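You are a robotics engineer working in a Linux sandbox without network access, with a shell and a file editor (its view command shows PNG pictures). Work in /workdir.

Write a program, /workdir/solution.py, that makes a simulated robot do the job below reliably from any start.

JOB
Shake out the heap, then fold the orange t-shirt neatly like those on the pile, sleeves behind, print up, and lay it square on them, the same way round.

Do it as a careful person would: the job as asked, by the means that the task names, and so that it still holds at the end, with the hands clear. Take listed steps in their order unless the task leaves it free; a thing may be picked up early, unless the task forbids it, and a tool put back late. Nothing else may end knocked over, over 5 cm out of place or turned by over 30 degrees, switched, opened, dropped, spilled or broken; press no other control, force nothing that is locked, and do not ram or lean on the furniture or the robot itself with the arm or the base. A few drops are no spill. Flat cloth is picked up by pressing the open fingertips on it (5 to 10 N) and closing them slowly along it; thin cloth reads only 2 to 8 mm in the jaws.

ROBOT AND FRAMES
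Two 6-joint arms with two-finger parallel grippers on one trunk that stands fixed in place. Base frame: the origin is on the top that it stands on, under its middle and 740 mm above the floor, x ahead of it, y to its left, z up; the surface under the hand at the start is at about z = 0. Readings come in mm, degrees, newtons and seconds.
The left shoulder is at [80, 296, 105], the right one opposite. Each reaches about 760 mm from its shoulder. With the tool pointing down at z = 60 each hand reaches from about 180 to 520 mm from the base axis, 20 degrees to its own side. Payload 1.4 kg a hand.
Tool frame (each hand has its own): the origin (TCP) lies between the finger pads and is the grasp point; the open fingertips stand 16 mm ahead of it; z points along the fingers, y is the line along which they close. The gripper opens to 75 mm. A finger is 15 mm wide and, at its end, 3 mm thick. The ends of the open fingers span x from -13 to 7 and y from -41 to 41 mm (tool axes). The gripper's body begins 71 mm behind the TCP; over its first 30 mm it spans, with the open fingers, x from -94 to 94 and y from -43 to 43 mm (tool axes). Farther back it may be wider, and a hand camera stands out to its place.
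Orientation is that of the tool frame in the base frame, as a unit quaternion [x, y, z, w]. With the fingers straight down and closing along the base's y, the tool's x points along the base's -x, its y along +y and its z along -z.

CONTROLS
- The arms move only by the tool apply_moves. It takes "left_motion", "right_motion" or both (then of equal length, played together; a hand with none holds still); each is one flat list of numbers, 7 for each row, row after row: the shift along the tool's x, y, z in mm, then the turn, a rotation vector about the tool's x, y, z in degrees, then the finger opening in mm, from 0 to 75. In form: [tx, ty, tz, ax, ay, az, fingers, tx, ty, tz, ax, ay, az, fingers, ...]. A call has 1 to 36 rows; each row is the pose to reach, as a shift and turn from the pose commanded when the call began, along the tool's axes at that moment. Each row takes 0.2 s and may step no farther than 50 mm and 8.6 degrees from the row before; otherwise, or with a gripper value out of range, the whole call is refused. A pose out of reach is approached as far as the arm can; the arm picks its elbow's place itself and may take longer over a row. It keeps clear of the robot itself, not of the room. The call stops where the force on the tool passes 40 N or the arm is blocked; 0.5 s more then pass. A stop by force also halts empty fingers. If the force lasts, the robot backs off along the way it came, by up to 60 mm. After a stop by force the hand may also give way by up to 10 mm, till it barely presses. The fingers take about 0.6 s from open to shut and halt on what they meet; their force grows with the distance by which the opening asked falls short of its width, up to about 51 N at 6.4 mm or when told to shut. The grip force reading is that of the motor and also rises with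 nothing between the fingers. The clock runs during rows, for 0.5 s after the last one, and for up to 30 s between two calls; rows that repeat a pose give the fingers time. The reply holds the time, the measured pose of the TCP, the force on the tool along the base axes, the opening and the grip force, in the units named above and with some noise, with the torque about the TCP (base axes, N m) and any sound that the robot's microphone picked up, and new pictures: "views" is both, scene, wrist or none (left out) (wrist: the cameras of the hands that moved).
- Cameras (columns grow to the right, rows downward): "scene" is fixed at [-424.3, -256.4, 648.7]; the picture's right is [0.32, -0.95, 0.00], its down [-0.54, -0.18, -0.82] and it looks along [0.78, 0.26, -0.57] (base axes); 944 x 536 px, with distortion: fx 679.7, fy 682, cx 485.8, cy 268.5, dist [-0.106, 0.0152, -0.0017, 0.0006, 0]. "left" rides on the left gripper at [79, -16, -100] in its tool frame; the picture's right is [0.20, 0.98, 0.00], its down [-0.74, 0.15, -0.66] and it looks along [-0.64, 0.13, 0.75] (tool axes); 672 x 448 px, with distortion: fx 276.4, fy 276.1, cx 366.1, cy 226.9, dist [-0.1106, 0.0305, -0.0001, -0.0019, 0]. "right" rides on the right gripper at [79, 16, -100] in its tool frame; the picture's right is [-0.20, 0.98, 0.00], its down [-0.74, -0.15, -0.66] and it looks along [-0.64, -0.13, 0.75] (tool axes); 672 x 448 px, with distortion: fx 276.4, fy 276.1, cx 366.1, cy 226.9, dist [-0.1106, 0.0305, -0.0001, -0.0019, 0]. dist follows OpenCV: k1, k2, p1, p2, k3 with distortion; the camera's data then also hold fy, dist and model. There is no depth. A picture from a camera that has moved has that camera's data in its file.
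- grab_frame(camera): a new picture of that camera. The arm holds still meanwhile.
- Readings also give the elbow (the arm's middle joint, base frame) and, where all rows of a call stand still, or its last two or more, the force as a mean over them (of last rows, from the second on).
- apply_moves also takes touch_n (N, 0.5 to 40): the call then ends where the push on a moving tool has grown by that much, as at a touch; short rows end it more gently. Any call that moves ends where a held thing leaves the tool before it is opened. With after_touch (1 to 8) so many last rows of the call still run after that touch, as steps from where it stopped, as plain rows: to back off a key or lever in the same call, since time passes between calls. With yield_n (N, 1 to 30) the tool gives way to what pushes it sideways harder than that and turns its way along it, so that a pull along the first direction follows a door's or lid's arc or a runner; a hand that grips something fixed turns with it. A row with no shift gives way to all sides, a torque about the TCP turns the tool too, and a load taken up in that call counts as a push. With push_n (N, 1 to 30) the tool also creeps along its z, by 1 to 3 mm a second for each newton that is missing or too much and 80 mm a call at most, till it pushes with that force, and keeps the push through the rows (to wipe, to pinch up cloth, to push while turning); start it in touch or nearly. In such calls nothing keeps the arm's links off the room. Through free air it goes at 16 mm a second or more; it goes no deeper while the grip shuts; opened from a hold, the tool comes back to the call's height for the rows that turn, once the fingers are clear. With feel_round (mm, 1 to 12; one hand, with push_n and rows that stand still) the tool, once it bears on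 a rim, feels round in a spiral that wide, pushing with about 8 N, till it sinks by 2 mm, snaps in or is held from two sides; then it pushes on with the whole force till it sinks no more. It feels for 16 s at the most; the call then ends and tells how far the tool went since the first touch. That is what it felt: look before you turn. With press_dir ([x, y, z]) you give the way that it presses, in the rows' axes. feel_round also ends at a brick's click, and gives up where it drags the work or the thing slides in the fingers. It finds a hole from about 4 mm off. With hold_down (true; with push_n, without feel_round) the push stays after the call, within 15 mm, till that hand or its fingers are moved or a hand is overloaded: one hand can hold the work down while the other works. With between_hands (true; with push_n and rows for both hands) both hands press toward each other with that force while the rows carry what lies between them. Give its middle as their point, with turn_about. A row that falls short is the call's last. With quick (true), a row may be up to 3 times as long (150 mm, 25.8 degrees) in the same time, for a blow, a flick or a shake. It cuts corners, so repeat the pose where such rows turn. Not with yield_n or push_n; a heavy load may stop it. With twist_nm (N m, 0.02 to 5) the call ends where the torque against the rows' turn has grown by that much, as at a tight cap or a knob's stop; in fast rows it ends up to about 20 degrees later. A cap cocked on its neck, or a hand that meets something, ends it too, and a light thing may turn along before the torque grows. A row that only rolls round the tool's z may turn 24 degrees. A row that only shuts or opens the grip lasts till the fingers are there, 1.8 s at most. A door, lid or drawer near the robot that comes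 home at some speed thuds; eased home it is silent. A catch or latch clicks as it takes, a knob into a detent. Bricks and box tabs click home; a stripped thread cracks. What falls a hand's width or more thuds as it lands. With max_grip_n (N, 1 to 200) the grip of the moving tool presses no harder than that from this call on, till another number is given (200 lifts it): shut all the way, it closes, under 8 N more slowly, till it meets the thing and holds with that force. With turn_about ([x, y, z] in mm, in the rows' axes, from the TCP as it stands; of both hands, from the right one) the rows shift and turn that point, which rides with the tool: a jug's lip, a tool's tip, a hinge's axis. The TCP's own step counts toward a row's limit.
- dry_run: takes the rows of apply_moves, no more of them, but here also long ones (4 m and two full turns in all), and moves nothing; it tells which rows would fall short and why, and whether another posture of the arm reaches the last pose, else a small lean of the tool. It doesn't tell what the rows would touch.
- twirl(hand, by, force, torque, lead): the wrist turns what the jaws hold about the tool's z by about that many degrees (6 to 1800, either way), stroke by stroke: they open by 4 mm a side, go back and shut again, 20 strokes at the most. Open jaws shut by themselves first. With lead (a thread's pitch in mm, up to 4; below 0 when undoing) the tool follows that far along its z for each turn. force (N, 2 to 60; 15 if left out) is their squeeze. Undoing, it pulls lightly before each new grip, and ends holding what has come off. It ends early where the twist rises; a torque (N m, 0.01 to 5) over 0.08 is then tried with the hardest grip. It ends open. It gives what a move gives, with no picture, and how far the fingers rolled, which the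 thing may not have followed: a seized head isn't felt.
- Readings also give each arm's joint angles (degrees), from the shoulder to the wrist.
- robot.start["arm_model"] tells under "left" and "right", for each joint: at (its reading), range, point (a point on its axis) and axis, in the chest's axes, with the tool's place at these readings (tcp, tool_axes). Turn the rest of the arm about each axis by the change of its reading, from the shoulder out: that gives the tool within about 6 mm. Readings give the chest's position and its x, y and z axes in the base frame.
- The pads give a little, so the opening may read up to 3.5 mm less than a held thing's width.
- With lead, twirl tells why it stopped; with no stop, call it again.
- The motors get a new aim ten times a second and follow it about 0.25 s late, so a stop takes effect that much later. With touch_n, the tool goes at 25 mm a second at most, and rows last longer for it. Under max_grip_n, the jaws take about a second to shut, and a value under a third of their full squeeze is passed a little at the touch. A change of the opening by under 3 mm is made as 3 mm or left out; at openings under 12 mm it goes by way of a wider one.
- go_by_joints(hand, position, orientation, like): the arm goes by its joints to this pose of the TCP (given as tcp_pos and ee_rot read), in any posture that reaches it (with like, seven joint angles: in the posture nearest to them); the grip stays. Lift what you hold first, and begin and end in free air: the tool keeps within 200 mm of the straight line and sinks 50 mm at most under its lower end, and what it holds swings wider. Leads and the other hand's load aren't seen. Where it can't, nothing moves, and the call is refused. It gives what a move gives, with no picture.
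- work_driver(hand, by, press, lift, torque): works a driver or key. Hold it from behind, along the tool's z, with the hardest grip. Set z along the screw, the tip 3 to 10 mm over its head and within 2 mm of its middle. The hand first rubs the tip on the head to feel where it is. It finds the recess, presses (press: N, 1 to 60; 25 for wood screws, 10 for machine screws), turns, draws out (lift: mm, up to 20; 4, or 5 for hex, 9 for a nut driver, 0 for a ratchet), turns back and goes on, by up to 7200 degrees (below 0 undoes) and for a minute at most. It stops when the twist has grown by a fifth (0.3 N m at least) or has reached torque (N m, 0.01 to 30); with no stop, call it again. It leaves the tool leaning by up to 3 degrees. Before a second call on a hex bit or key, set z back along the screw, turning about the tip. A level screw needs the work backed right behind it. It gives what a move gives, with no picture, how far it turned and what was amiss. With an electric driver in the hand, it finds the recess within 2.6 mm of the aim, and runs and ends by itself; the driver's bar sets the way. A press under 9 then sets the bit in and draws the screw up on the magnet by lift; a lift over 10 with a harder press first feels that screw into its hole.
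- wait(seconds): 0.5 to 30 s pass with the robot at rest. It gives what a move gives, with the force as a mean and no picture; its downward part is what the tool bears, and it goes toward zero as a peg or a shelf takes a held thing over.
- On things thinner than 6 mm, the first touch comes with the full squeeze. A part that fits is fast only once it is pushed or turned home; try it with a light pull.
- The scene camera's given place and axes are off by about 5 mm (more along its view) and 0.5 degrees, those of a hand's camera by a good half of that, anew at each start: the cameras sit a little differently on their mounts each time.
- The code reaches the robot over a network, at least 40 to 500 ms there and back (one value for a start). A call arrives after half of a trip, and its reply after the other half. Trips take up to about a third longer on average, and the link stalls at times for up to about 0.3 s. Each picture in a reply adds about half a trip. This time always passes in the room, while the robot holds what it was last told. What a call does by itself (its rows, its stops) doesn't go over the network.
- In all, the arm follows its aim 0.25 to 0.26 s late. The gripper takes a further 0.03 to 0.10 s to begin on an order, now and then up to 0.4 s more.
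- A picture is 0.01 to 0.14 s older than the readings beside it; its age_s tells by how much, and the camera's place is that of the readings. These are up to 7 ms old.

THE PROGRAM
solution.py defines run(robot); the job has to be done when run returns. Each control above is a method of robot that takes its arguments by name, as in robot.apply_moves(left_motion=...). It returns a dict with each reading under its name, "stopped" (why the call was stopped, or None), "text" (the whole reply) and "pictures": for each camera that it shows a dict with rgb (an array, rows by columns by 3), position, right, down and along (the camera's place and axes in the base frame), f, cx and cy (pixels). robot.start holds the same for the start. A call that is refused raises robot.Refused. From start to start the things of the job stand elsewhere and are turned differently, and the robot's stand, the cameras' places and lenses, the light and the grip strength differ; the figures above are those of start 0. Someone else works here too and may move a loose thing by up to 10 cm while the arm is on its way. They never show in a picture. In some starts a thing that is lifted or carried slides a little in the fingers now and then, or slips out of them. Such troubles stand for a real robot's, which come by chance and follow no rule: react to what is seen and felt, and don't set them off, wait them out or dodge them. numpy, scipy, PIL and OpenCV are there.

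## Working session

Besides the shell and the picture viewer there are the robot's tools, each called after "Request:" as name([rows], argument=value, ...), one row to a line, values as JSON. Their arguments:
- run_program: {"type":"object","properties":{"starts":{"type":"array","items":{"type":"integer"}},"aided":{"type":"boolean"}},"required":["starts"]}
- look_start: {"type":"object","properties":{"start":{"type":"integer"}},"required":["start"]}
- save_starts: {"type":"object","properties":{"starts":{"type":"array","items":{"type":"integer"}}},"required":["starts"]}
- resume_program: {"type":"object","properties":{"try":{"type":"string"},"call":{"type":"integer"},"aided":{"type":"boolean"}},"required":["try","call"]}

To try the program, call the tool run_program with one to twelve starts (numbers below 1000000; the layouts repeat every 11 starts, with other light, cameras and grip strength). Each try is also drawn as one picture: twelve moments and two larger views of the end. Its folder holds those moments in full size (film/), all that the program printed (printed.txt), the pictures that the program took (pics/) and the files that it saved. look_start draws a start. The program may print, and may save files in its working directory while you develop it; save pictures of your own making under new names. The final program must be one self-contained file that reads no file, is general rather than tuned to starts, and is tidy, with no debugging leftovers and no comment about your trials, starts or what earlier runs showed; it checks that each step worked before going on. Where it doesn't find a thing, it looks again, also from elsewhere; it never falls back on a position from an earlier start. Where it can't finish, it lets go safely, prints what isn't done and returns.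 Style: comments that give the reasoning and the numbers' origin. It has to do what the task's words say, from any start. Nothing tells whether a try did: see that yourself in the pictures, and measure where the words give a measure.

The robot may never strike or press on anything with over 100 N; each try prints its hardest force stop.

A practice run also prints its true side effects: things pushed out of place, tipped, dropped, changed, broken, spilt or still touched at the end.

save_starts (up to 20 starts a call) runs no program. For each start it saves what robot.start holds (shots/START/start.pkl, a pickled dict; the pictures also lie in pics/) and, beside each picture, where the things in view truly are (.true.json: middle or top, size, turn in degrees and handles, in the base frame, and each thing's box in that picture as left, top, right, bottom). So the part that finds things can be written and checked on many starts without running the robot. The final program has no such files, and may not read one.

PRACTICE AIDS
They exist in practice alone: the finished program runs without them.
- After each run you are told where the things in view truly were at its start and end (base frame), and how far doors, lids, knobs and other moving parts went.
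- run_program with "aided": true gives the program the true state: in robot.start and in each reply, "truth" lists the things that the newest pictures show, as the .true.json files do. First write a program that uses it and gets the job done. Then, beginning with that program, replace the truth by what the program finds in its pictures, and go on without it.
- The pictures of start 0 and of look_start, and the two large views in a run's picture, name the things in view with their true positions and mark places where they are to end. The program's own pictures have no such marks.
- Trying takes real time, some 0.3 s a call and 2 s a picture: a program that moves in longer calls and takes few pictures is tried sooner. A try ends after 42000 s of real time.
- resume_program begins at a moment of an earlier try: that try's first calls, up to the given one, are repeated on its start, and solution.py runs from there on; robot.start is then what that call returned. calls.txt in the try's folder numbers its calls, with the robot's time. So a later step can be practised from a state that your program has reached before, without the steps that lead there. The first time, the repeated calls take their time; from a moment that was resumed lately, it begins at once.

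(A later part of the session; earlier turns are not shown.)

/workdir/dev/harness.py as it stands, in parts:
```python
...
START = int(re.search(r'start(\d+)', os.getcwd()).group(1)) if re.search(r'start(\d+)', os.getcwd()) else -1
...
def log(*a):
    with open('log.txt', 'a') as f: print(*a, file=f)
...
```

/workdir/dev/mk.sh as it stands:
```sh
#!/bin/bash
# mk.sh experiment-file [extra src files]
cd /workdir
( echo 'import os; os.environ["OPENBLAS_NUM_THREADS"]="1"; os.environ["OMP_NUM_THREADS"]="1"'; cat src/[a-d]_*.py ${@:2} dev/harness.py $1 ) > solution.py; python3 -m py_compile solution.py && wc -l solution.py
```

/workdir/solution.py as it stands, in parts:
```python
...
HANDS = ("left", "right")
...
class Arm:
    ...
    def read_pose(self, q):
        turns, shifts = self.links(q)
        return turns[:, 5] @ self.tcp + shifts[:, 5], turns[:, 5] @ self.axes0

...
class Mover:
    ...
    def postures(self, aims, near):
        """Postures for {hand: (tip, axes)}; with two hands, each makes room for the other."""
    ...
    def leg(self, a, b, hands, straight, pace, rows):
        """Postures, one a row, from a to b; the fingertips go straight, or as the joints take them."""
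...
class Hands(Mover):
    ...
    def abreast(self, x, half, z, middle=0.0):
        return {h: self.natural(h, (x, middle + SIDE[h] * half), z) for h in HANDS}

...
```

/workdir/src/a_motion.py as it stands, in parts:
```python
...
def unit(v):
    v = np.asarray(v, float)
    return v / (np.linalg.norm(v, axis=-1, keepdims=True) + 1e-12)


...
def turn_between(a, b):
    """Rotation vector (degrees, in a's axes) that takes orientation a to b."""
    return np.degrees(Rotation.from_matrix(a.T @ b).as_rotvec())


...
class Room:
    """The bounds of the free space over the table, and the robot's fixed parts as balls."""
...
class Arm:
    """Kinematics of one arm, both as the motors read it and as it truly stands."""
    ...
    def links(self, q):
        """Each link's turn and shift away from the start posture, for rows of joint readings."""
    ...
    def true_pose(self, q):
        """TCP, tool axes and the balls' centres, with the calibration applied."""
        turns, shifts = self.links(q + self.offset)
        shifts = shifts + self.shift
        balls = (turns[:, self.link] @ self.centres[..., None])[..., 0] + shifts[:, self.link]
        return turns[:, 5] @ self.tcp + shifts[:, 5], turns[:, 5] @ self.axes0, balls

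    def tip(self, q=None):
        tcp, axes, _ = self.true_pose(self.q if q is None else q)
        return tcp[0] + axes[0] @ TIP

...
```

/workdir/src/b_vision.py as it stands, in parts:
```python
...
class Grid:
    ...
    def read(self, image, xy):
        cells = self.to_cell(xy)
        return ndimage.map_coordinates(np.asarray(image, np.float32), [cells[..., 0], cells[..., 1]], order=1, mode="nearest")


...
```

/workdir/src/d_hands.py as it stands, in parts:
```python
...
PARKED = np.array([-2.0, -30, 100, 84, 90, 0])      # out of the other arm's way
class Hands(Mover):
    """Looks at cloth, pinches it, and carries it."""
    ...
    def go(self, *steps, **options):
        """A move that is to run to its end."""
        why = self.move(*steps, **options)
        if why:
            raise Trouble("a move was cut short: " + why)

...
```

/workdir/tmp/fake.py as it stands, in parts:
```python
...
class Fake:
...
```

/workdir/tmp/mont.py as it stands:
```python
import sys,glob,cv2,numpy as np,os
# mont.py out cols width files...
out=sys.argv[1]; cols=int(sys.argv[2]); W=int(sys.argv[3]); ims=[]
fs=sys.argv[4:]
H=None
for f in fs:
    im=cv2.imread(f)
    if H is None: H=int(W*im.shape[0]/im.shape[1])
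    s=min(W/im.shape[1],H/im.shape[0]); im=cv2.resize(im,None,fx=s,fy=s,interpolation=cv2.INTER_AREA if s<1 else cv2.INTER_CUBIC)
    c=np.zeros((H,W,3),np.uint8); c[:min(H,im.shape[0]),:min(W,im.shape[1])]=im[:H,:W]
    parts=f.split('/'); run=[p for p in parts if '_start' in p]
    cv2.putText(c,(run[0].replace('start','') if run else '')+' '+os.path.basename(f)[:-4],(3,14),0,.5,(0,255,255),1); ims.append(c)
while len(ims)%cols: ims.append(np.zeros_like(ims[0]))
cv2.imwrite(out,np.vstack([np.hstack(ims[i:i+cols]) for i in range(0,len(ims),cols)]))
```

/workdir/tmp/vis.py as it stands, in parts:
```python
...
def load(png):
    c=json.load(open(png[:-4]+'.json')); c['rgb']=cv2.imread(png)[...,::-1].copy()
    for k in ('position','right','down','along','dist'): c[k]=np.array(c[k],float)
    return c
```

View /workdir/tmp/a.png

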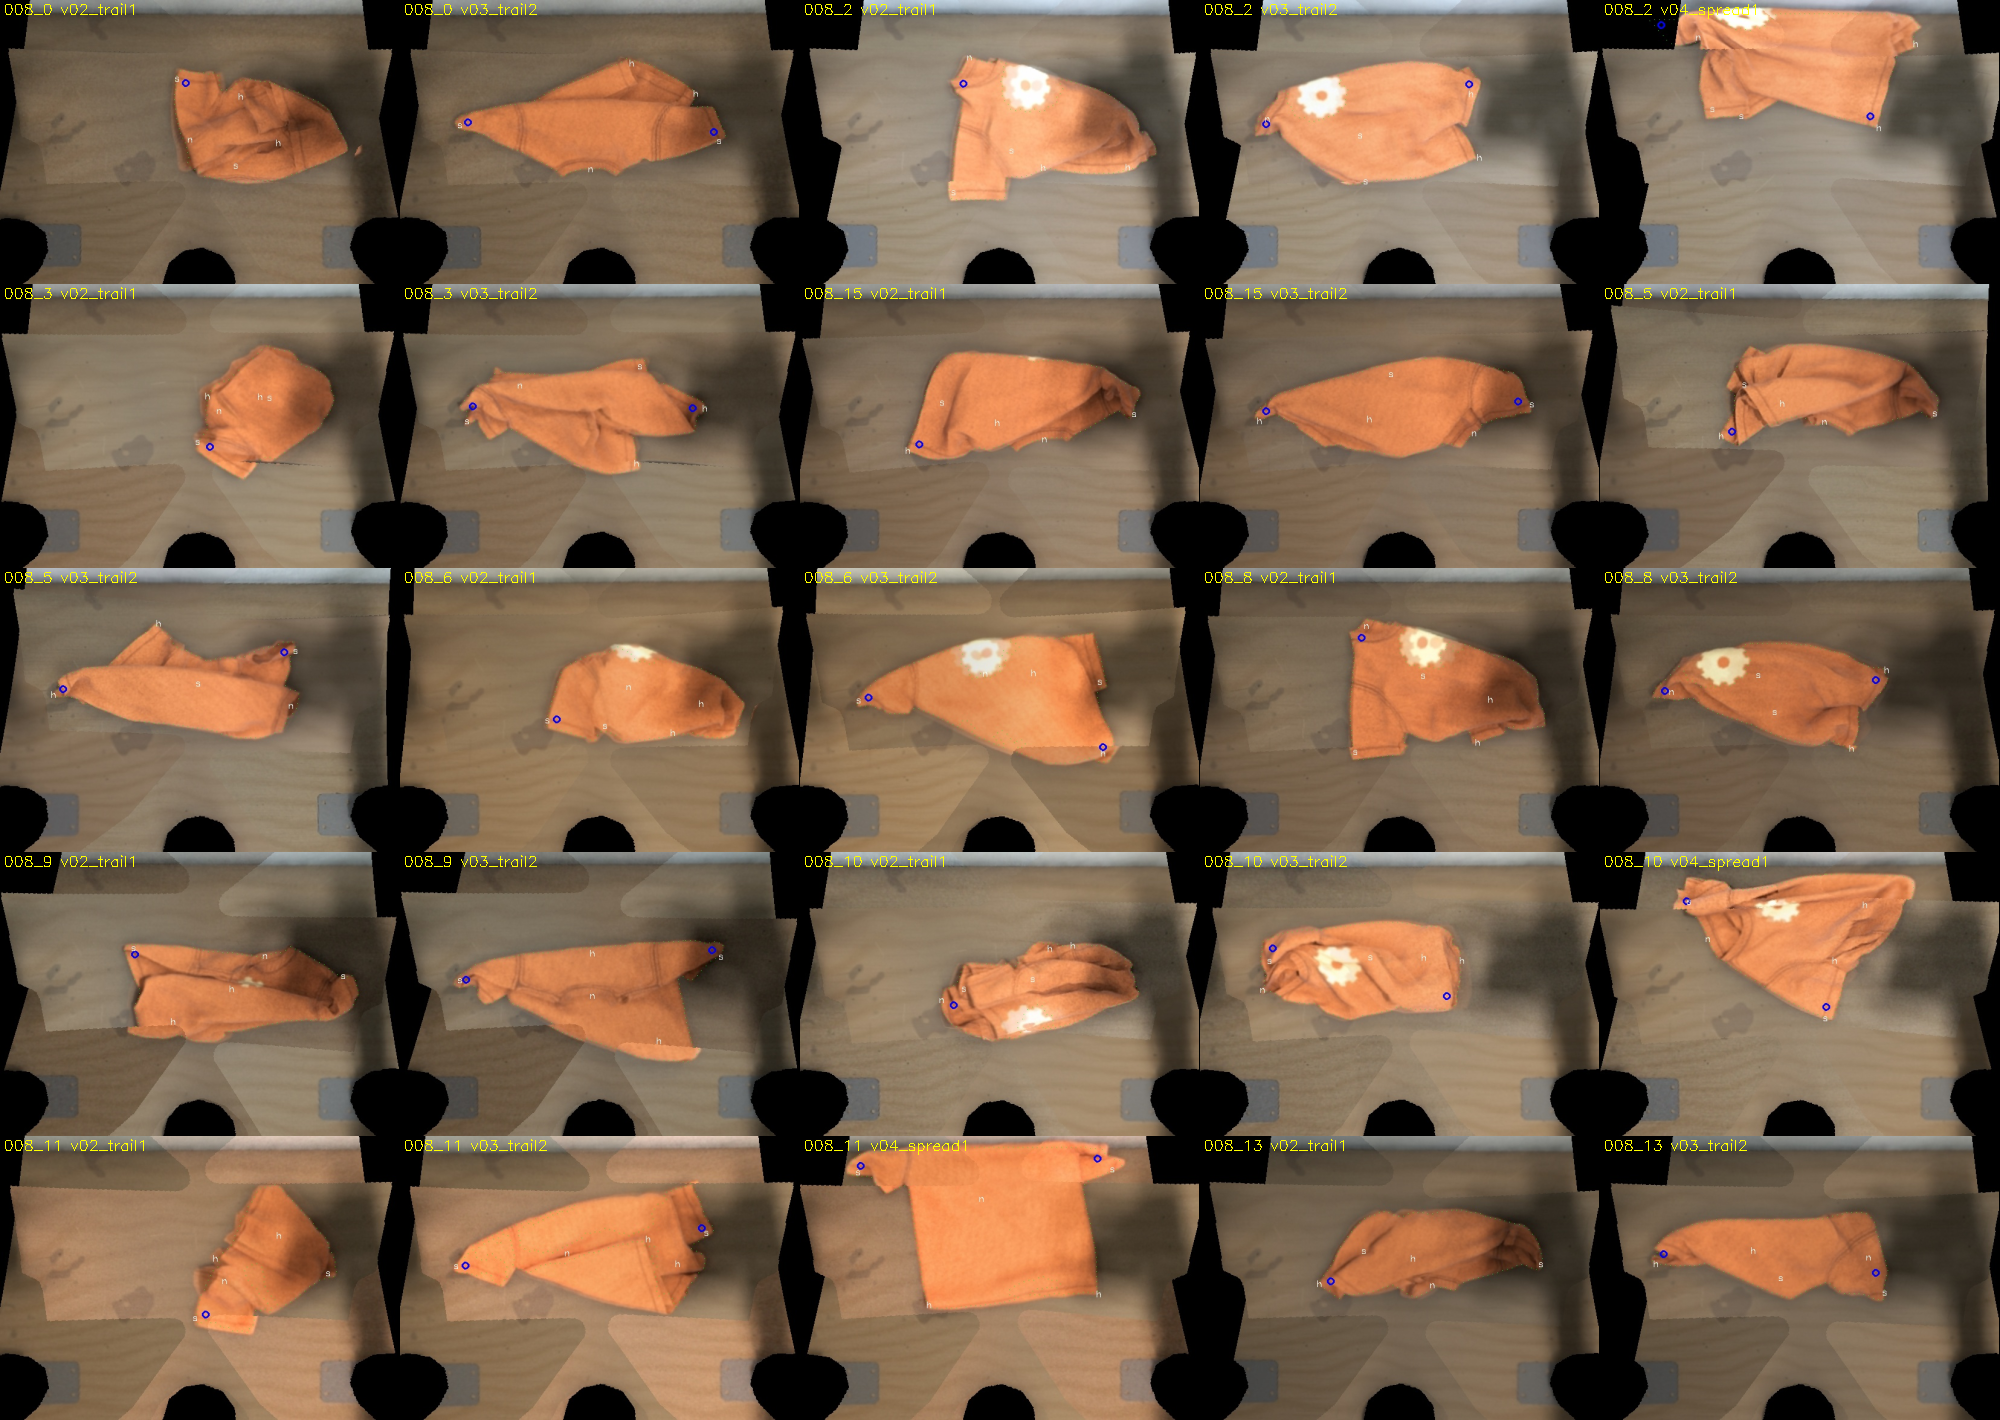

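```bash
cd /workdir; for s in 3 15 6 9 0 5 8 13 7 2 10; do echo == $s; grep -E "^#[0-9]+ apply" runs/008_start$s/log.txt | tail -2 | cut -c1-330; done; python3 tmp/mont.py tmp/a.png 3 640 $(for s in 3 15 6 9 7 2; do ls runs/008_start$s/film/11*; done); sed -i 's/            for t in r.get(.truth.) or \[\]:/            for t in (r.get("truth") or [] if name == "grab_frame" else []):/' dev/harness.py; grep -n truth dev/harness.py | head
```

```text
== 3
#37 apply 6 rows t=109.5 wall=1214  | l [231. 203. 378.] F[ 0. -1. -1.] o7.8 g21 | r [ 228. -202.  378.] F[ 1. -0. -2.] o2.7 g51
#38 apply 23 rows t=111.2 wall=1238 stopped in row 4 (left hand): the arm was blocked (forearm on something outside); the commanded pose is now the measured one | l [157. 206. 350.] F[ 2.  3. -1.] o7.8 g21 | r [ 153. -204.  351.] F[0. 1. 0.] o2.3 g51 left hand out of reach, approached as far as the arm can
== 15
#37 apply 6 rows t=104.4 wall=1056  | l [230. 212. 376.] F[ 0. -1. -1.] o3.0 g58 | r [ 223. -215.  379.] F[ 0.  1. -2.] o3.2 g58
#38 apply 23 rows t=106.3 wall=1081 stopped in row 5 (left hand): the arm was blocked (forearm on something outside); the commanded pose is now the measured one | l [144. 215. 348.] F[ 1. -1. -1.] o3.0 g58 | r [ 139. -217.  353.] F[ 1.  2. -1.] o3.1 g58
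== 6
#37 apply 6 rows t=118.8 wall=1240  | l [237. 204. 372.] F[ 0. -0. -1.] o3.5 g60 | r [ 224. -212.  379.] F[ 0.  2. -0.] o3.8 g60
#38 apply 23 rows t=121.2 wall=1269 stopped in row 7 (left hand): the arm was blocked (forearm on something outside); the commanded pose is now the measured one | l [138. 204. 331.] F[-0. -1.  2.] o3.5 g60 | r [ 114. -209.  344.] F[ 0.  2. -1.] o3.8 g60
== 9
#37 apply 6 rows t=103.1 wall=1026  | l [228. 197. 368.] F[ 1. -1. -1.] o3.5 g56 | r [ 220. -194.  391.] F[ 0.  2. -1.] o3.1 g56
#38 apply 23 rows t=104.7 wall=1051 stopped in row 4 (left hand): the arm was blocked (forearm on something outside); the commanded pose is now the measured one | l [172. 199. 342.] F[ 3.  4. -1.] o3.5 g55 | r [ 165. -190.  374.] F[0. 1. 2.] o3.1 g56
== 0
#31 apply 28 rows t=99.2 wall=1014  | l [266. 217.  18.] F[-0. -1.  4.] o39.8 g0 | r [ 252. -192.   18.] F[-1.  2.  8.] o39.8 g0
#32 apply 10 rows t=102.3 wall=1062 stopped in row 6 (left hand): the held thing left the tool; the commanded pose is now the measured one | l [264. 219.  18.] F[-1.  1.  0.] o12.6 g0 | r [ 255. -193.   19.] F[-0.  0.  0.] o14.0 g0
== 5
#31 apply 31 rows t=92.7 wall=766  | l [264. 232.  16.] F[ 1. -0.  4.] o39.2 g0 | r [ 332. -142.   19.] F[-0.  0.  5.] o40.0 g0
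#32 apply 10 rows t=96.9 wall=827 stopped in row 6 (left hand): the held thing left the tool; the commanded pose is now the measured one | l [262. 233.  17.] F[-1. -1. -0.] o10.2 g0 | r [ 332. -143.   21.] F[0. 0. 0.] o14.0 g0
== 8
#31 apply 30 rows t=85.9 wall=832  | l [270. 228.  16.] F[ 2. -3.  7.] o38.3 g1 | r [ 287. -132.   20.] F[-1. -0.  8.] o39.6 g0
#32 apply 10 rows t=87.8 wall=859 stopped in row 3 (left hand): the held thing left the tool; the commanded pose is now the measured one | l [267. 229.  17.] F[0. 0. 0.] o29.0 g0 | r [ 287. -134.   21.] F[0. 0. 1.] o27.1 g0
== 13
#31 apply 27 rows t=94.5 wall=888  | l [272. 227.  18.] F[ 0. -1.  6.] o39.0 g0 | r [ 226. -136.   19.] F[1. 0. 1.] o39.0 g0
#32 apply 10 rows t=99.1 wall=969 stopped in row 7 (right hand): the held thing left the tool; the commanded pose is now the measured one | l [272. 228.  18.] F[ 0. -0.  1.] o5.1 g52 | r [ 229. -136.   18.] F[-1.  0.  1.] o5.5 g3
== 7
#9 apply 11 rows t=16.5 wall=30  | l [256. 130. 311.] F[-0.  1. -0.] o75.0 g0 | r [ 256. -129.  312.] F[ 0. -1. -0.] o75.0 g0
#13 apply 23 rows t=27.9 wall=63  | l [224. 305. 239.] F[ 0. -0.  0.] o75.0 g0 | r [  90. -178.   75.] F[0. 0. 0.] o41.0 g0 right hand out of reach, approached as far as the arm can
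== 2
#45 apply 10 rows t=136.5 wall=1384  | l [412. 244.  19.] F[-1.  0.  0.] o0.0 g37 | r [ 271. -120.   18.] F[-0.  0.  8.] o2.0 g52
#46 apply 20 rows t=141.3 wall=1425  | l [229. 196. 382.] F[-1. -1. -1.] o0.0 g38 | r [ 221. -191.  384.] F[-0.  1.  2.] o2.0 g52
== 10
#44 apply 10 rows t=148.3 wall=1537  | l [375. 206.  17.] F[-4.  1.  7.] o0.0 g45 | r [222. -58.  19.] F[-0. -0.  6.] o4.0 g6
#45 apply 24 rows t=154.1 wall=1588  | l [229. 148. 374.] F[-0.  1. -2.] o0.0 g45 | r [ 238. -150.  362.] F[-1.  0. -2.] o2.8 g59
11:    def __init__(s, robot): s.r, s.start, s.Refused, s.n, s.truth = robot, robot.start, robot.Refused, 0, None
20:            for t in (r.get("truth") or [] if name == "grab_frame" else []):
22:                    s.truth = t
23:                    log('#%d   truth' % s.n, {k: t[k] for k in t if k in ('own_corners', 'neck', 'lies_open', 'top_z', 'size', 'yaw')})
40:    if spy and spy.truth and 'own_corners' in spy.truth:
41:        for n, c in zip(('h', 'h', 's', 's', 'n'), spy.truth['own_corners'] + [spy.truth['neck']]):
```

View /workdir/tmp/a.png

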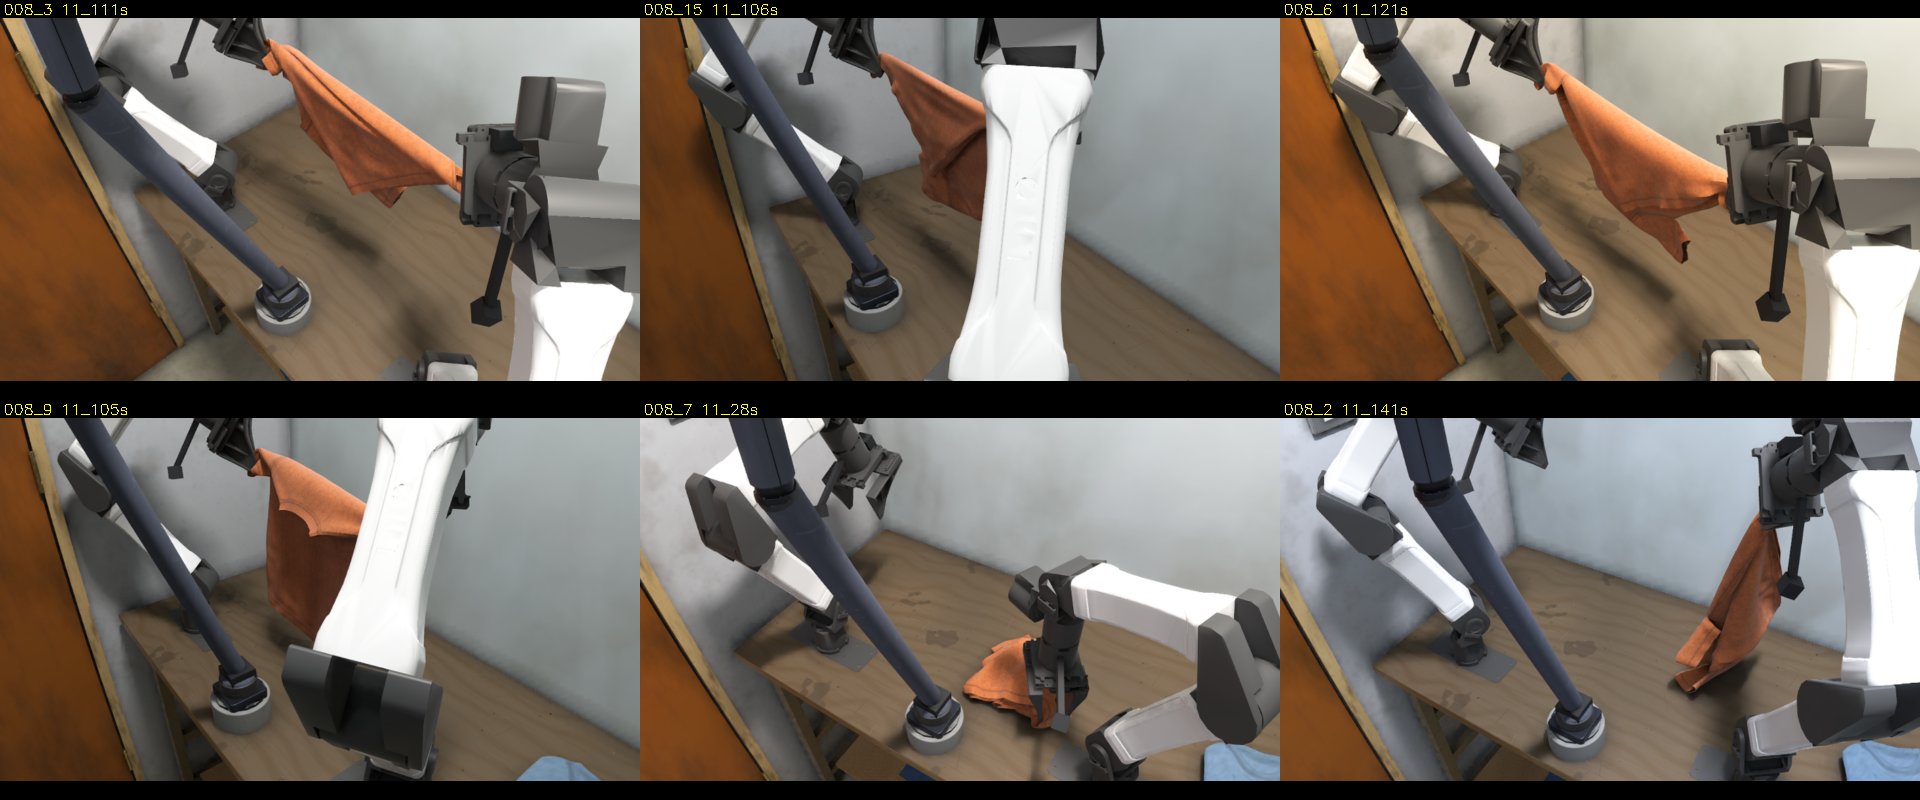

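```bash
cd /workdir; cat dev/e1.py | head -20; grep -i -A6 "dry" runs/003_start0/printed.txt | cut -c1-600 | head -30
cat > dev/e5.py <<'EOF'
def experiment(spy):
    w = Hands(spy); rng = np.random.default_rng(START); out = []
    h = 'right'; arm = w.arms[h]
    w.go({'left': PARKED, 'right': np.array([20, -10, 100, 75, 90, 0.])})
    nobody = np.array([[0, 3000, 0, 1.]]); keep = w.room.fixed.copy(); w.room.right = -900
    while len(out) < 220:
        q = np.array([rng.uniform(-30, 95), rng.uniform(-65, 35), rng.uniform(70, 160), rng.uniform(-20, 86), 90 + rng.normal(0, 25), rng.uniform(-116, 116)])
        if (q < arm.limits[:, 0]).any() or (q > arm.limits[:, 1]).any(): continue
        tcp, axes, balls = arm.true_pose(q); tip = arm.tip(q)
        if not (0 < tip[2] < (60 if START % 2 else 380)) or axes[0][2, 2] > -0.2 or balls[0, -10:-2, 2].min() < 25 or tip[0] < 40: continue
        hand = balls[0, -10:]; r = arm.HAND[:, 3]
        others = np.vstack([keep, np.c_[balls[0, :4], arm.radii[:4]]])
        gap = (np.linalg.norm(hand[:, None] - others[:, :3], axis=-1) - r[:, None] - others[:, 3]).min()
        if not -10 < gap < 60: continue
        p0, R0 = arm.commanded
        row = np.r_[(tcp[0] - p0) @ R0, turn_between(R0, axes[0]), 40.]
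        r = spy.r.dry_run(right_motion=[float(v) for v in row]); out.append((q, gap, r.get('text')))
        if len(out) < 3: log(r)
    pickle.dump(out, open('dry.pkl', 'wb'))
EOF
dev/mk.sh dev/e5.py
```

```text
def run(robot):
    print(os.getcwd(), os.listdir('.'), os.path.exists('/workdir/dev'))
    b=Bot(robot); b.log('start')
    print(robot.start.get('truth'))
    b.joints({'left':[36,2,68,85,54,115],'right':[-91,-30,109,77,55,115]}); b.log('view')
    print(b.last['text'])
    b.snap('left'); b.snap('right'); b.snap('scene'); b.log('pics')
    b.joints({'left':[11,4,100,75,90,11],'right':[11,4,100,75,90,11]}); b.log('home')
    R=tool(45,0,0)
    b.go({'right':([200,-60,120],R,75)}); b.log('above'); b.snap('right')
    b.go({'right':([200,-60,45],R,50)}); b.log('low')
    b.go({'right':([200,-60,10],R,50)},touch_n=5); b.log('touch'); print(b.last['text']); b.snap('right')
    b.go({'right':(None,None,0),'n':8}); b.log('shut'); b.snap('right')
    b.go({'right':([220,-40,150],tool(55,10,0),0)},{'right':([250,0,350],tool(58,60,0),0)},{'right':([250,0,520],tool(58,90,0),0)}); b.log('lift')
    b.snap('scene'); b.snap('right'); b.snap('left')
    b.log('end')
810 solution.py
```

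Request:
run_program(starts=[0,3,2,5], aided=true)

```text
start 0: the program ran to its end; ended at 44 s after 223 calls; force stops 0; side effects: none; picture: runs/009_start0/film.png
truly, at the start (base frame, mm): small orange t-shirt middle [188.0, -86.0, 22.0], its own corners (two of the hem, then the upper outer ends) [[276.0, -80.0, 2.0], [216.0, -10.0, 10.0], [134.0, 6.0, 15.0], [207.0, -190.0, 1.0]], the middle of its top edge [96.0, -26.0, 7.0], 23% lying open; folded blue t-shirt middle [179.0, -508.0, 30.0], turned -112.0 degrees; folded grey t-shirt middle [178.0, -517.0, 10.0], turned -115.0 degrees
truly, at the end (base frame, mm): small orange t-shirt middle [188.0, -86.0, 22.0], its own corners (two of the hem, then the upper outer ends) [[276.0, -80.0, 2.0], [216.0, -10.0, 10.0], [134.0, 6.0, 15.0], [207.0, -190.0, 1.0]], the middle of its top edge [96.0, -26.0, 7.0], 23% lying open; folded blue t-shirt middle [179.0, -508.0, 30.0], turned -112.0 degrees; folded grey t-shirt middle [178.0, -517.0, 10.0], turned -115.0 degrees

start 3: the program ran to its end; ended at 18 s after 223 calls; force stops 0; side effects: none; picture: runs/009_start3/film.png
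truly, at the start (base frame, mm): small orange t-shirt middle [189.0, -86.0, 22.0], its own corners (two of the hem, then the upper outer ends) [[277.0, -90.0, 2.0], [225.0, -14.0, 10.0], [145.0, 11.0, 15.0], [197.0, -192.0, 1.0]], the middle of its top edge [103.0, -18.0, 7.0], 24% lying open; folded blue t-shirt middle [114.0, -507.0, 30.0], turned -99.0 degrees; folded grey t-shirt middle [117.0, -515.0, 10.0], turned -102.0 degrees
truly, at the end (base frame, mm): small orange t-shirt middle [189.0, -86.0, 22.0], its own corners (two of the hem, then the upper outer ends) [[277.0, -90.0, 2.0], [225.0, -14.0, 10.0], [145.0, 11.0, 15.0], [197.0, -192.0, 1.0]], the middle of its top edge [103.0, -18.0, 7.0], 24% lying open

start 2: the program ran to its end; ended at 30 s after 223 calls; force stops 0; side effects: none; picture: runs/009_start2/film.png
truly, at the start (base frame, mm): small orange t-shirt middle [171.0, -87.0, 22.0], its own corners (two of the hem, then the upper outer ends) [[167.0, 1.0, 2.0], [95.0, -57.0, 10.0], [78.0, -138.0, 15.0], [275.0, -70.0, 1.0]], the middle of its top edge [109.0, -178.0, 7.0], 24% lying open; folded blue t-shirt middle [134.0, -521.0, 30.0], turned -76.0 degrees; folded grey t-shirt middle [141.0, -522.0, 10.0], turned -79.0 degrees
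truly, at the end (base frame, mm): small orange t-shirt middle [171.0, -87.0, 22.0], its own corners (two of the hem, then the upper outer ends) [[167.0, 1.0, 2.0], [95.0, -57.0, 10.0], [78.0, -138.0, 15.0], [275.0, -70.0, 1.0]], the middle of its top edge [109.0, -178.0, 7.0], 24% lying open; folded blue t-shirt middle [134.0, -521.0, 30.0], turned -76.0 degrees; folded grey t-shirt middle [141.0, -522.0, 10.0], turned -79.0 degrees

start 5: the program ran to its end; ended at 67 s after 223 calls; force stops 0; side effects: none; picture: runs/009_start5/film.png
truly, at the start (base frame, mm): small orange t-shirt middle [169.0, -89.0, 22.0], its own corners (two of the hem, then the upper outer ends) [[147.0, -4.0, 2.0], [89.0, -75.0, 10.0], [89.0, -159.0, 15.0], [268.0, -50.0, 1.0]], the middle of its top edge [128.0, -191.0, 7.0], 24% lying open; folded blue t-shirt middle [220.0, -482.0, 30.0], turned -88.0 degrees; folded grey t-shirt middle [227.0, -488.0, 10.0], turned -90.0 degrees
truly, at the end (base frame, mm): small orange t-shirt middle [169.0, -89.0, 22.0], its own corners (two of the hem, then the upper outer ends) [[147.0, -4.0, 2.0], [89.0, -75.0, 10.0], [89.0, -159.0, 15.0], [268.0, -50.0, 1.0]], the middle of its top edge [128.0, -191.0, 7.0], 24% lying open; folded blue t-shirt middle [220.0, -482.0, 30.0], turned -88.0 degrees; folded grey t-shirt middle [227.0, -488.0, 10.0], turned -90.0 degrees
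```

```bash
cd /workdir; ls runs | tail -4; cut -c1-700 runs/009_start0/log.txt; python3 - <<'EOF'
import pickle,re,collections,glob
c=collections.Counter()
for f in glob.glob('runs/009*/dry.pkl'):
    for q,g,t in pickle.load(open(f,'rb')): c[re.sub(r'-?[\d.]+','N',t or '')[:260]]+=1
for k,v in c.most_common(14): print(v,k)
EOF
```

```text
009_start0
009_start2
009_start3
009_start5
#1 go_by 0 rows t=0.8 wall=1 
#2 go_by 0 rows t=1.7 wall=3 
#3 apply 5 rows t=3.4 wall=5  | l [224. 305. 240.] F[0. 0. 2.] o75.0 g0 | r [ 284. -218.  181.] F[-0.  0. -1.] o75.0 g0
{'stopped': None, 'text': 'every row is in reach', 'every row is in reach': '', 'truth': [{'name': 'small orange t-shirt', 'centre': [188.0, -86.0, 22.0], 'corners': [[133.0, 11.0, 36.0], [89.0, -73.0, 2.0], [211.0, -202.0, 6.0], [287.0, -25.0, 21.0]], 'top_z': 56.0, 'own_corners': [[276.0, -80.0, 2.0], [216.0, -10.0, 10.0], [134.0, 6.0, 15.0], [207.0, -190.0, 1.0]], 'lies_open': 0.23, 'neck': [96.0, -26.0, 7.0]}, {'name': 'folded blue t-shirt', 'centre': [179.0, -508.0, 30.0], 'size': [180.0, 199.0, 20.0], 'yaw': -112.0, 'tilt': 0, 'foot_top_z': [20.0, 41.0]}, {'name': 'folded grey t-shirt', 'centre': [178.0, -517.0, 10.0], 'size': [180.0, 199.0, 20.0], 'yaw': -115.0, 'tilt': 0, 'foot_top_z
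{'stopped': None, 'text': 'every row is in reach', 'every row is in reach': '', 'truth': [{'name': 'small orange t-shirt', 'centre': [188.0, -86.0, 22.0], 'corners': [[133.0, 11.0, 36.0], [89.0, -73.0, 2.0], [211.0, -202.0, 6.0], [287.0, -25.0, 21.0]], 'top_z': 56.0, 'own_corners': [[276.0, -80.0, 2.0], [216.0, -10.0, 10.0], [134.0, 6.0, 15.0], [207.0, -190.0, 1.0]], 'lies_open': 0.23, 'neck': [96.0, -26.0, 7.0]}, {'name': 'folded blue t-shirt', 'centre': [179.0, -508.0, 30.0], 'size': [180.0, 199.0, 20.0], 'yaw': -112.0, 'tilt': 0, 'foot_top_z': [20.0, 41.0]}, {'name': 'folded grey t-shirt', 'centre': [178.0, -517.0, 10.0], 'size': [180.0, 199.0, 20.0], 'yaw': -115.0, 'tilt': 0, 'foot_top_z
592 every row is in reach
147 right hand would fall short: row N (row N: the arm would meet the robot's body; short by N mm and N degrees; no clear posture reaches the last pose from here; it does with the tool turned by [N, N, N] degrees about the base axes)
98 right hand would fall short: row N (row N: the arm would meet the robot's body; short by N mm and N degrees; no clear posture reaches the last pose from here)
15 right hand would fall short: row N (row N: the arm would meet the robot's body; short by N mm and N degrees; another posture of the arm reaches the last pose)
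13 right hand would fall short: row N (row N: joint N at its end (N is at the shoulder); short by N mm and N degrees; another posture of the arm reaches the last pose)
6 right hand would fall short: row N (row N: joint N at its end (N is at the shoulder); short by N mm and N degrees; no clear posture reaches the last pose from here; it does with the tool turned by [N, N, N] degrees about the base axes)
5 right hand would fall short: row N (row N: joint N at its end (N is at the shoulder); short by N mm and N degrees; no clear posture reaches the last pose from here)
3 right hand would fall short: row N (row N: the arm would meet the other arm; short by N mm and N degrees; no clear posture reaches the last pose from here)
1 right hand would fall short: row N (row N: the arm would meet the other arm; short by N mm and N degrees; no clear posture reaches the last pose from here; it does with the tool turned by [N, N, N] degrees about the base axes)
```

```bash
cd /workdir/tmp; cat > t5.py <<'EOF'
import sys,pickle,glob,re
exec(open('/workdir/src/a_motion.py').read())
np.set_printoptions(suppress=True,linewidth=170,precision=1)
s=pickle.load(open('../shots/0/start.pkl','rb')); room=Room(); a=Arm('right',s,room)
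Q=[];Y=[];S=[]
for f in glob.glob('../runs/009*/dry.pkl'):
    for q,g,t in pickle.load(open(f,'rb')):
        if 'every' in t: Q.append(q);Y.append(0);S.append(0)
        elif "robot's body" in t and 'another posture' not in t: Q.append(q);Y.append(1);S.append(float(re.search(r'short by ([\d.]+)',t).group(1)))
Q=np.array(Q);Y=np.array(Y);S=np.array(S)
tcp,ax,balls=a.true_pose(Q); hand=balls[:,-10:]; r=a.HAND[:,3]
def gaps(o,orad): return np.linalg.norm(hand[:,:,None]-o[:,None],axis=-1)-r[:,None]-orad
G={'mast':gaps(room.fixed[None,:4,:3],room.fixed[:4,3]),'col':gaps(room.fixed[None,6:,:3],room.fixed[6:,3]),'upper':gaps(balls[:,:4],a.radii[:4])}
M=np.stack([g.reshape(len(Q),-1).min(1) for g in G.values()],1); who=M.argmin(1)
for k,(n,g) in enumerate(G.items()):
    hb=g.min(2).argmin(1)
    for b in range(10):
        sel=(who==k)&(hb==b)
        if sel.sum()>3: print(n,'ball',b,'n',sel.sum(),'blocked gaps',np.sort(M[sel&(Y==1),k])[-6:].round(),'free gaps',np.sort(M[sel&(Y==0),k])[:6].round())
EOF
python3 t5.py
```

```text
mast ball 0 n 21 blocked gaps [94.] free gaps [ 0.  9. 11. 18. 19. 21.]
mast ball 2 n 50 blocked gaps [-7. -7. -2.  1.  4. 51.] free gaps [-2.  1.  6. 11. 12. 18.]
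mast ball 3 n 17 blocked gaps [44.] free gaps [ 6. 17. 19. 22. 28. 28.]
mast ball 4 n 10 blocked gaps [-4. 12. 44.] free gaps [ 4.  7. 23. 29. 46. 49.]
mast ball 5 n 6 blocked gaps [] free gaps [ 11.  17.  50. 113. 118. 127.]
mast ball 7 n 105 blocked gaps [-10.  -8.  -8.  52.] free gaps [-9. -8. -7. -6. -5. -4.]
mast ball 8 n 37 blocked gaps [-9. -2. -2. 45.] free gaps [ 4.  6.  9. 11. 12. 12.]
mast ball 9 n 18 blocked gaps [-0.] free gaps [-4.  6. 17. 18. 27. 33.]
col ball 2 n 45 blocked gaps [23. 25. 28. 30. 31. 33.] free gaps [19. 27. 33. 33. 40. 40.]
col ball 3 n 37 blocked gaps [26. 27. 27. 30. 35. 43.] free gaps [27. 30. 31. 34. 34. 40.]
col ball 4 n 44 blocked gaps [25. 28. 30. 35. 47. 58.] free gaps [31. 33. 35. 36. 36. 37.]
col ball 5 n 36 blocked gaps [31. 34. 34. 41. 51. 52.] free gaps [38. 39. 44. 46. 49. 51.]
col ball 7 n 113 blocked gaps [21. 22. 24. 26. 34. 48.] free gaps [ 2.  9. 12. 13. 13. 15.]
col ball 8 n 38 blocked gaps [28. 28. 30. 30. 30. 45.] free gaps [33. 37. 38. 41. 46. 46.]
col ball 9 n 47 blocked gaps [32. 32. 34. 50. 52. 57.] free gaps [ 6. 16. 23. 24. 35. 35.]
upper ball 2 n 5 blocked gaps [14.] free gaps [40. 49. 57. 59.]
upper ball 3 n 5 blocked gaps [18.] free gaps [30. 52. 57. 58.]
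upper ball 7 n 195 blocked gaps [17. 17. 18. 19. 21. 22.] free gaps [-10.  -9.  -7.  -7.  -6.  -5.]
```

```bash
cd /workdir/tmp; cat >> t5.py <<'EOF'
from scipy.optimize import minimize
turns,shifts=a.links(Q)
sh=a.points[1]; el=a.points[2]; out=unit(np.r_[sh[:2]-a.base,0])
def model(p):
    Rc,Rs,ds,dz,Ru,Rm,rcam=p
    rr=r.copy(); rr[7]=rcam; rr[6]=rcam*.6
    c=(turns[:,0]@(sh+ds*out+[0,0,dz]))+shifts[:,0]
    d=lambda o,R:(np.linalg.norm(hand[:,:,None]-o,axis=-1)-rr[:,None]-R).reshape(len(Q),-1).min(1)
    return np.min([d(room.fixed[6:7,:3],Rc),d(c[:,None,None],Rs),d(balls[:,None,:4],Ru),d(room.fixed[:4,:3],room.fixed[:4,3]+Rm)],0)
def loss(p):
    m=model(p); return np.log1p(np.exp(np.clip((2*Y-1)*m/3,-30,6))).sum()
res=minimize(loss,[75,75,0,0,60,0,20],method='Powell'); print(res.x,res.fun); m=model(res.x)
print('blocked',np.sort(m[Y==1])[-30:].round()); print('free',np.sort(m[Y==0])[:40].round())
for i in np.argsort(-m*(Y==1))[:12]: print(Q[i].round(),m[i].round(),S[i],a.tip(Q[i]).round())
EOF
python3 t5.py | tail -18
```

```text
upper ball 3 n 5 blocked gaps [18.] free gaps [30. 52. 57. 58.]
upper ball 7 n 195 blocked gaps [17. 17. 18. 19. 21. 22.] free gaps [-10.  -9.  -7.  -7.  -6.  -5.]
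[ 75.7  83.3 -26.2 -15.3  50.8   1.7   6.7] 253.23445118215392
blocked [ 5.  6.  6.  6.  6.  7.  9. 10. 11. 12. 14. 15. 16. 17. 18. 19. 19. 20. 22. 24. 24. 25. 26. 26. 27. 33. 33. 43. 48. 92.]
free [-26. -17. -15. -13. -10.  -9.  -8.  -8.  -7.  -6.  -6.  -5.  -4.  -4.  -3.  -3.  -3.  -2.  -2.  -2.  -2.  -2.  -2.  -1.  -1.  -1.  -1.  -1.  -0.  -0.   0.   0.   1.
   1.   1.   1.   1.   1.   2.   2.]
[ 82.  29. 105.   5.  76. 108.] 92.0 35.0 [ 51. 240.  32.]
[ 71.  13. 122.  76.  76. -58.] 48.0 14.0 [  98. -165.   21.]
[ 46. -12. 154.  40.  49.  65.] 43.0 7.0 [ 51. -97.  22.]
[ 83. -40. 156.  18. 108.  16.] 33.0 9.0 [135. -58.  49.]
[ 78.  21. 123.  79.  89.  52.] 33.0 43.0 [  48. -178.   20.]
[ 53.  -1. 132.  78.  86.  87.] 27.0 20.0 [  89. -175.   33.]
[ 58.   9. 131.  68.  83.  41.] 26.0 26.0 [  81. -174.    9.]
[ 95. -33. 159.  39. 120. -73.] 26.0 15.0 [ 174. -141.   22.]
[ 35. -18. 150.  55.  44. -97.] 25.0 14.0 [ 111. -140.    6.]
[ 89.  19. 132.  72. 123.  -9.] 24.0 5.0 [ 166. -205.   32.]
[-23.  -2. 139.  62. 123. -16.] 24.0 23.0 [ 122. -443.   34.]
[ 31.  24. 128.  81.  82.  74.] 22.0 21.0 [ 105. -198.   18.]
```

```bash
cd /workdir/tmp; python3 - <<'EOF'
s=open('t5.py').read()
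s=s.replace("Rc,Rs,ds,dz,Ru,Rm,rcam=p","Rc,Rs,ds,dz,Ru,Rm,rcam,Rp,yp=p").replace("return np.min([d(","return np.min([d(np.array([[60,-300+yp,0],[60,-300-yp,0]]),Rp),d(").replace("[75,75,0,0,60,0,20]","[70,80,-20,-15,50,0,10,60,70]")
open('t5.py','w').write(s)
EOF
python3 t5.py | tail -16
```

```text
[ 11.6  78.3 -23.6  -7.8  50.    1.7   6.6  72.2  71.6] 143.77732635788635
blocked [ 1.  1.  1.  1.  1.  2.  2.  2.  2.  3.  3.  3.  3.  3.  3.  4.  4.  5.  5.  5.  5.  5.  6.  6.  6.  6.  6. 10. 11. 92.]
free [-21. -15. -12. -10. -10.  -8.  -7.  -6.  -6.  -6.  -6.  -5.  -4.  -4.  -4.  -4.  -4.  -3.  -3.  -2.  -2.  -2.  -1.  -1.  -1.  -1.  -1.  -1.  -0.   0.   1.   1.   1.
   1.   1.   2.   2.   2.   2.   2.]
[ 82.  29. 105.   5.  76. 108.] 92.0 35.0 [ 51. 240.  32.]
[ 85.  -1. 132.  27. 104.  13.] 11.0 7.0 [120.  -7.   4.]
[ 33. -41. 152.  30. 103. -14.] 10.0 12.0 [ 274. -220.   56.]
[ 90.  14. 118.  77. 109. 108.] 6.0 18.0 [  84. -112.   10.]
[ 65.  19. 121.  84.  98.  -7.] 6.0 9.0 [ 132. -218.   52.]
[ 91. -31. 144.  28. 114.  98.] 6.0 7.0 [92. -1. 92.]
[-23. -54. 158.  47. 100. -36.] 6.0 119.0 [ 178. -410.   26.]
[ -1. -24. 141.  47.  81. -17.] 6.0 7.0 [ 253. -288.   34.]
[-23.  -2. 139.  62. 123. -16.] 5.0 23.0 [ 122. -443.   34.]
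[ -1. -16. 141.  69. 111. -15.] 5.0 47.0 [ 146. -375.   43.]
[ 71.   1. 127.  77.  91. -11.] 5.0 10.0 [ 107. -197.   52.]
[  9. -42. 137.  64.  69. -34.] 5.0 11.0 [ 202. -234.   89.]
```

```bash
cd /workdir/tmp; cat > t6.py <<'EOF'
import os,time; os.chdir('/workdir/tmp'); ns={}
exec(open('/workdir/solution.py').read(),ns); globals().update(ns); from fake import Fake
for half,left,x in ((190,468,172),(198,464,157),(208,468,144),(202,460,138)):
    f=Fake(ns); w=Hands(f); w.room.far=445; w.room.left=left; w.room.right=-750; f.room=w.room
    w.go(w.abreast(240,half,200),w.abreast(240,half,370))
    q={h:w.arms[h].q for h in HANDS}; goal=w.postures(w.abreast(105,half,330),q); a=w.arms['left']
    for p in w.leg(q,goal,HANDS,True,1,1):
        b=a.balls(p['left']); i=b[:,1].argmax(); print(x,a.read_pose(p['left'])[0].round(),p['left'].round(),i,b[i].round())
EOF
python3 t6.py 2>&1 | grep -v crowd
```

```text
172 [[201. 199. 369.]] [ 31. -32.  76.  82.  85.  -4.] 4 [-84. 388. 356.  40.]
172 [[175. 200. 361.]] [ 31. -37.  80.  83.  79.  -8.] 4 [-102.  398.  341.   40.]
172 [[150. 202. 352.]] [ 31. -43.  84.  83.  74. -12.] 4 [-118.  407.  325.   40.]
172 [[124. 203. 344.]] [ 31. -48.  87.  84.  68. -16.] 4 [-133.  414.  307.   40.]
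172 [[ 98. 204. 335.]] [ 29. -52.  90.  86.  61. -21.] 4 [-149.  416.  289.   40.]
157 [[201. 207. 369.]] [ 30. -33.  77.  82.  85.  -4.] 4 [-90. 385. 353.  40.]
157 [[175. 208. 361.]] [ 30. -39.  81.  83.  80.  -8.] 4 [-108.  396.  337.   40.]
157 [[149. 209. 352.]] [ 30. -44.  85.  83.  75. -12.] 4 [-125.  405.  319.   40.]
157 [[123. 210. 344.]] [ 29. -49.  88.  84.  69. -16.] 4 [-141.  412.  300.   40.]
157 [[ 97. 211. 335.]] [ 27. -54.  91.  86.  63. -21.] 4 [-158.  412.  280.   40.]
144 [[201. 216. 369.]] [ 27. -34.  77.  83.  85.  -4.] 4 [-98. 380. 350.  40.]
144 [[174. 217. 360.]] [ 26. -40.  81.  83.  80.  -8.] 4 [-118.  388.  333.   40.]
144 [[148. 219. 352.]] [ 26. -45.  85.  84.  75. -12.] 4 [-135.  397.  314.   40.]
144 [[122. 220. 343.]] [ 28. -51.  88.  85.  71. -16.] 4 [-148.  409.  293.   40.]
144 [[ 96. 221. 335.]] [ 28. -56.  90.  86.  66. -20.] 4 [-162.  416.  272.   40.]
138 [[201. 210. 369.]] [ 29. -34.  77.  83.  85.  -4.] 4 [-93. 384. 352.  40.]
138 [[175. 212. 360.]] [ 29. -39.  81.  83.  81.  -8.] 4 [-112.  395.  335.   40.]
138 [[149. 213. 352.]] [ 29. -45.  85.  83.  76. -11.] 4 [-129.  405.  316.   40.]
138 [[123. 214. 343.]] [ 28. -50.  88.  84.  69. -16.] 4 [-147.  408.  296.   40.]
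138 [[ 97. 215. 335.]] [ 26. -55.  91.  86.  63. -21.] 4 [-164.  408.  275.   40.]
```

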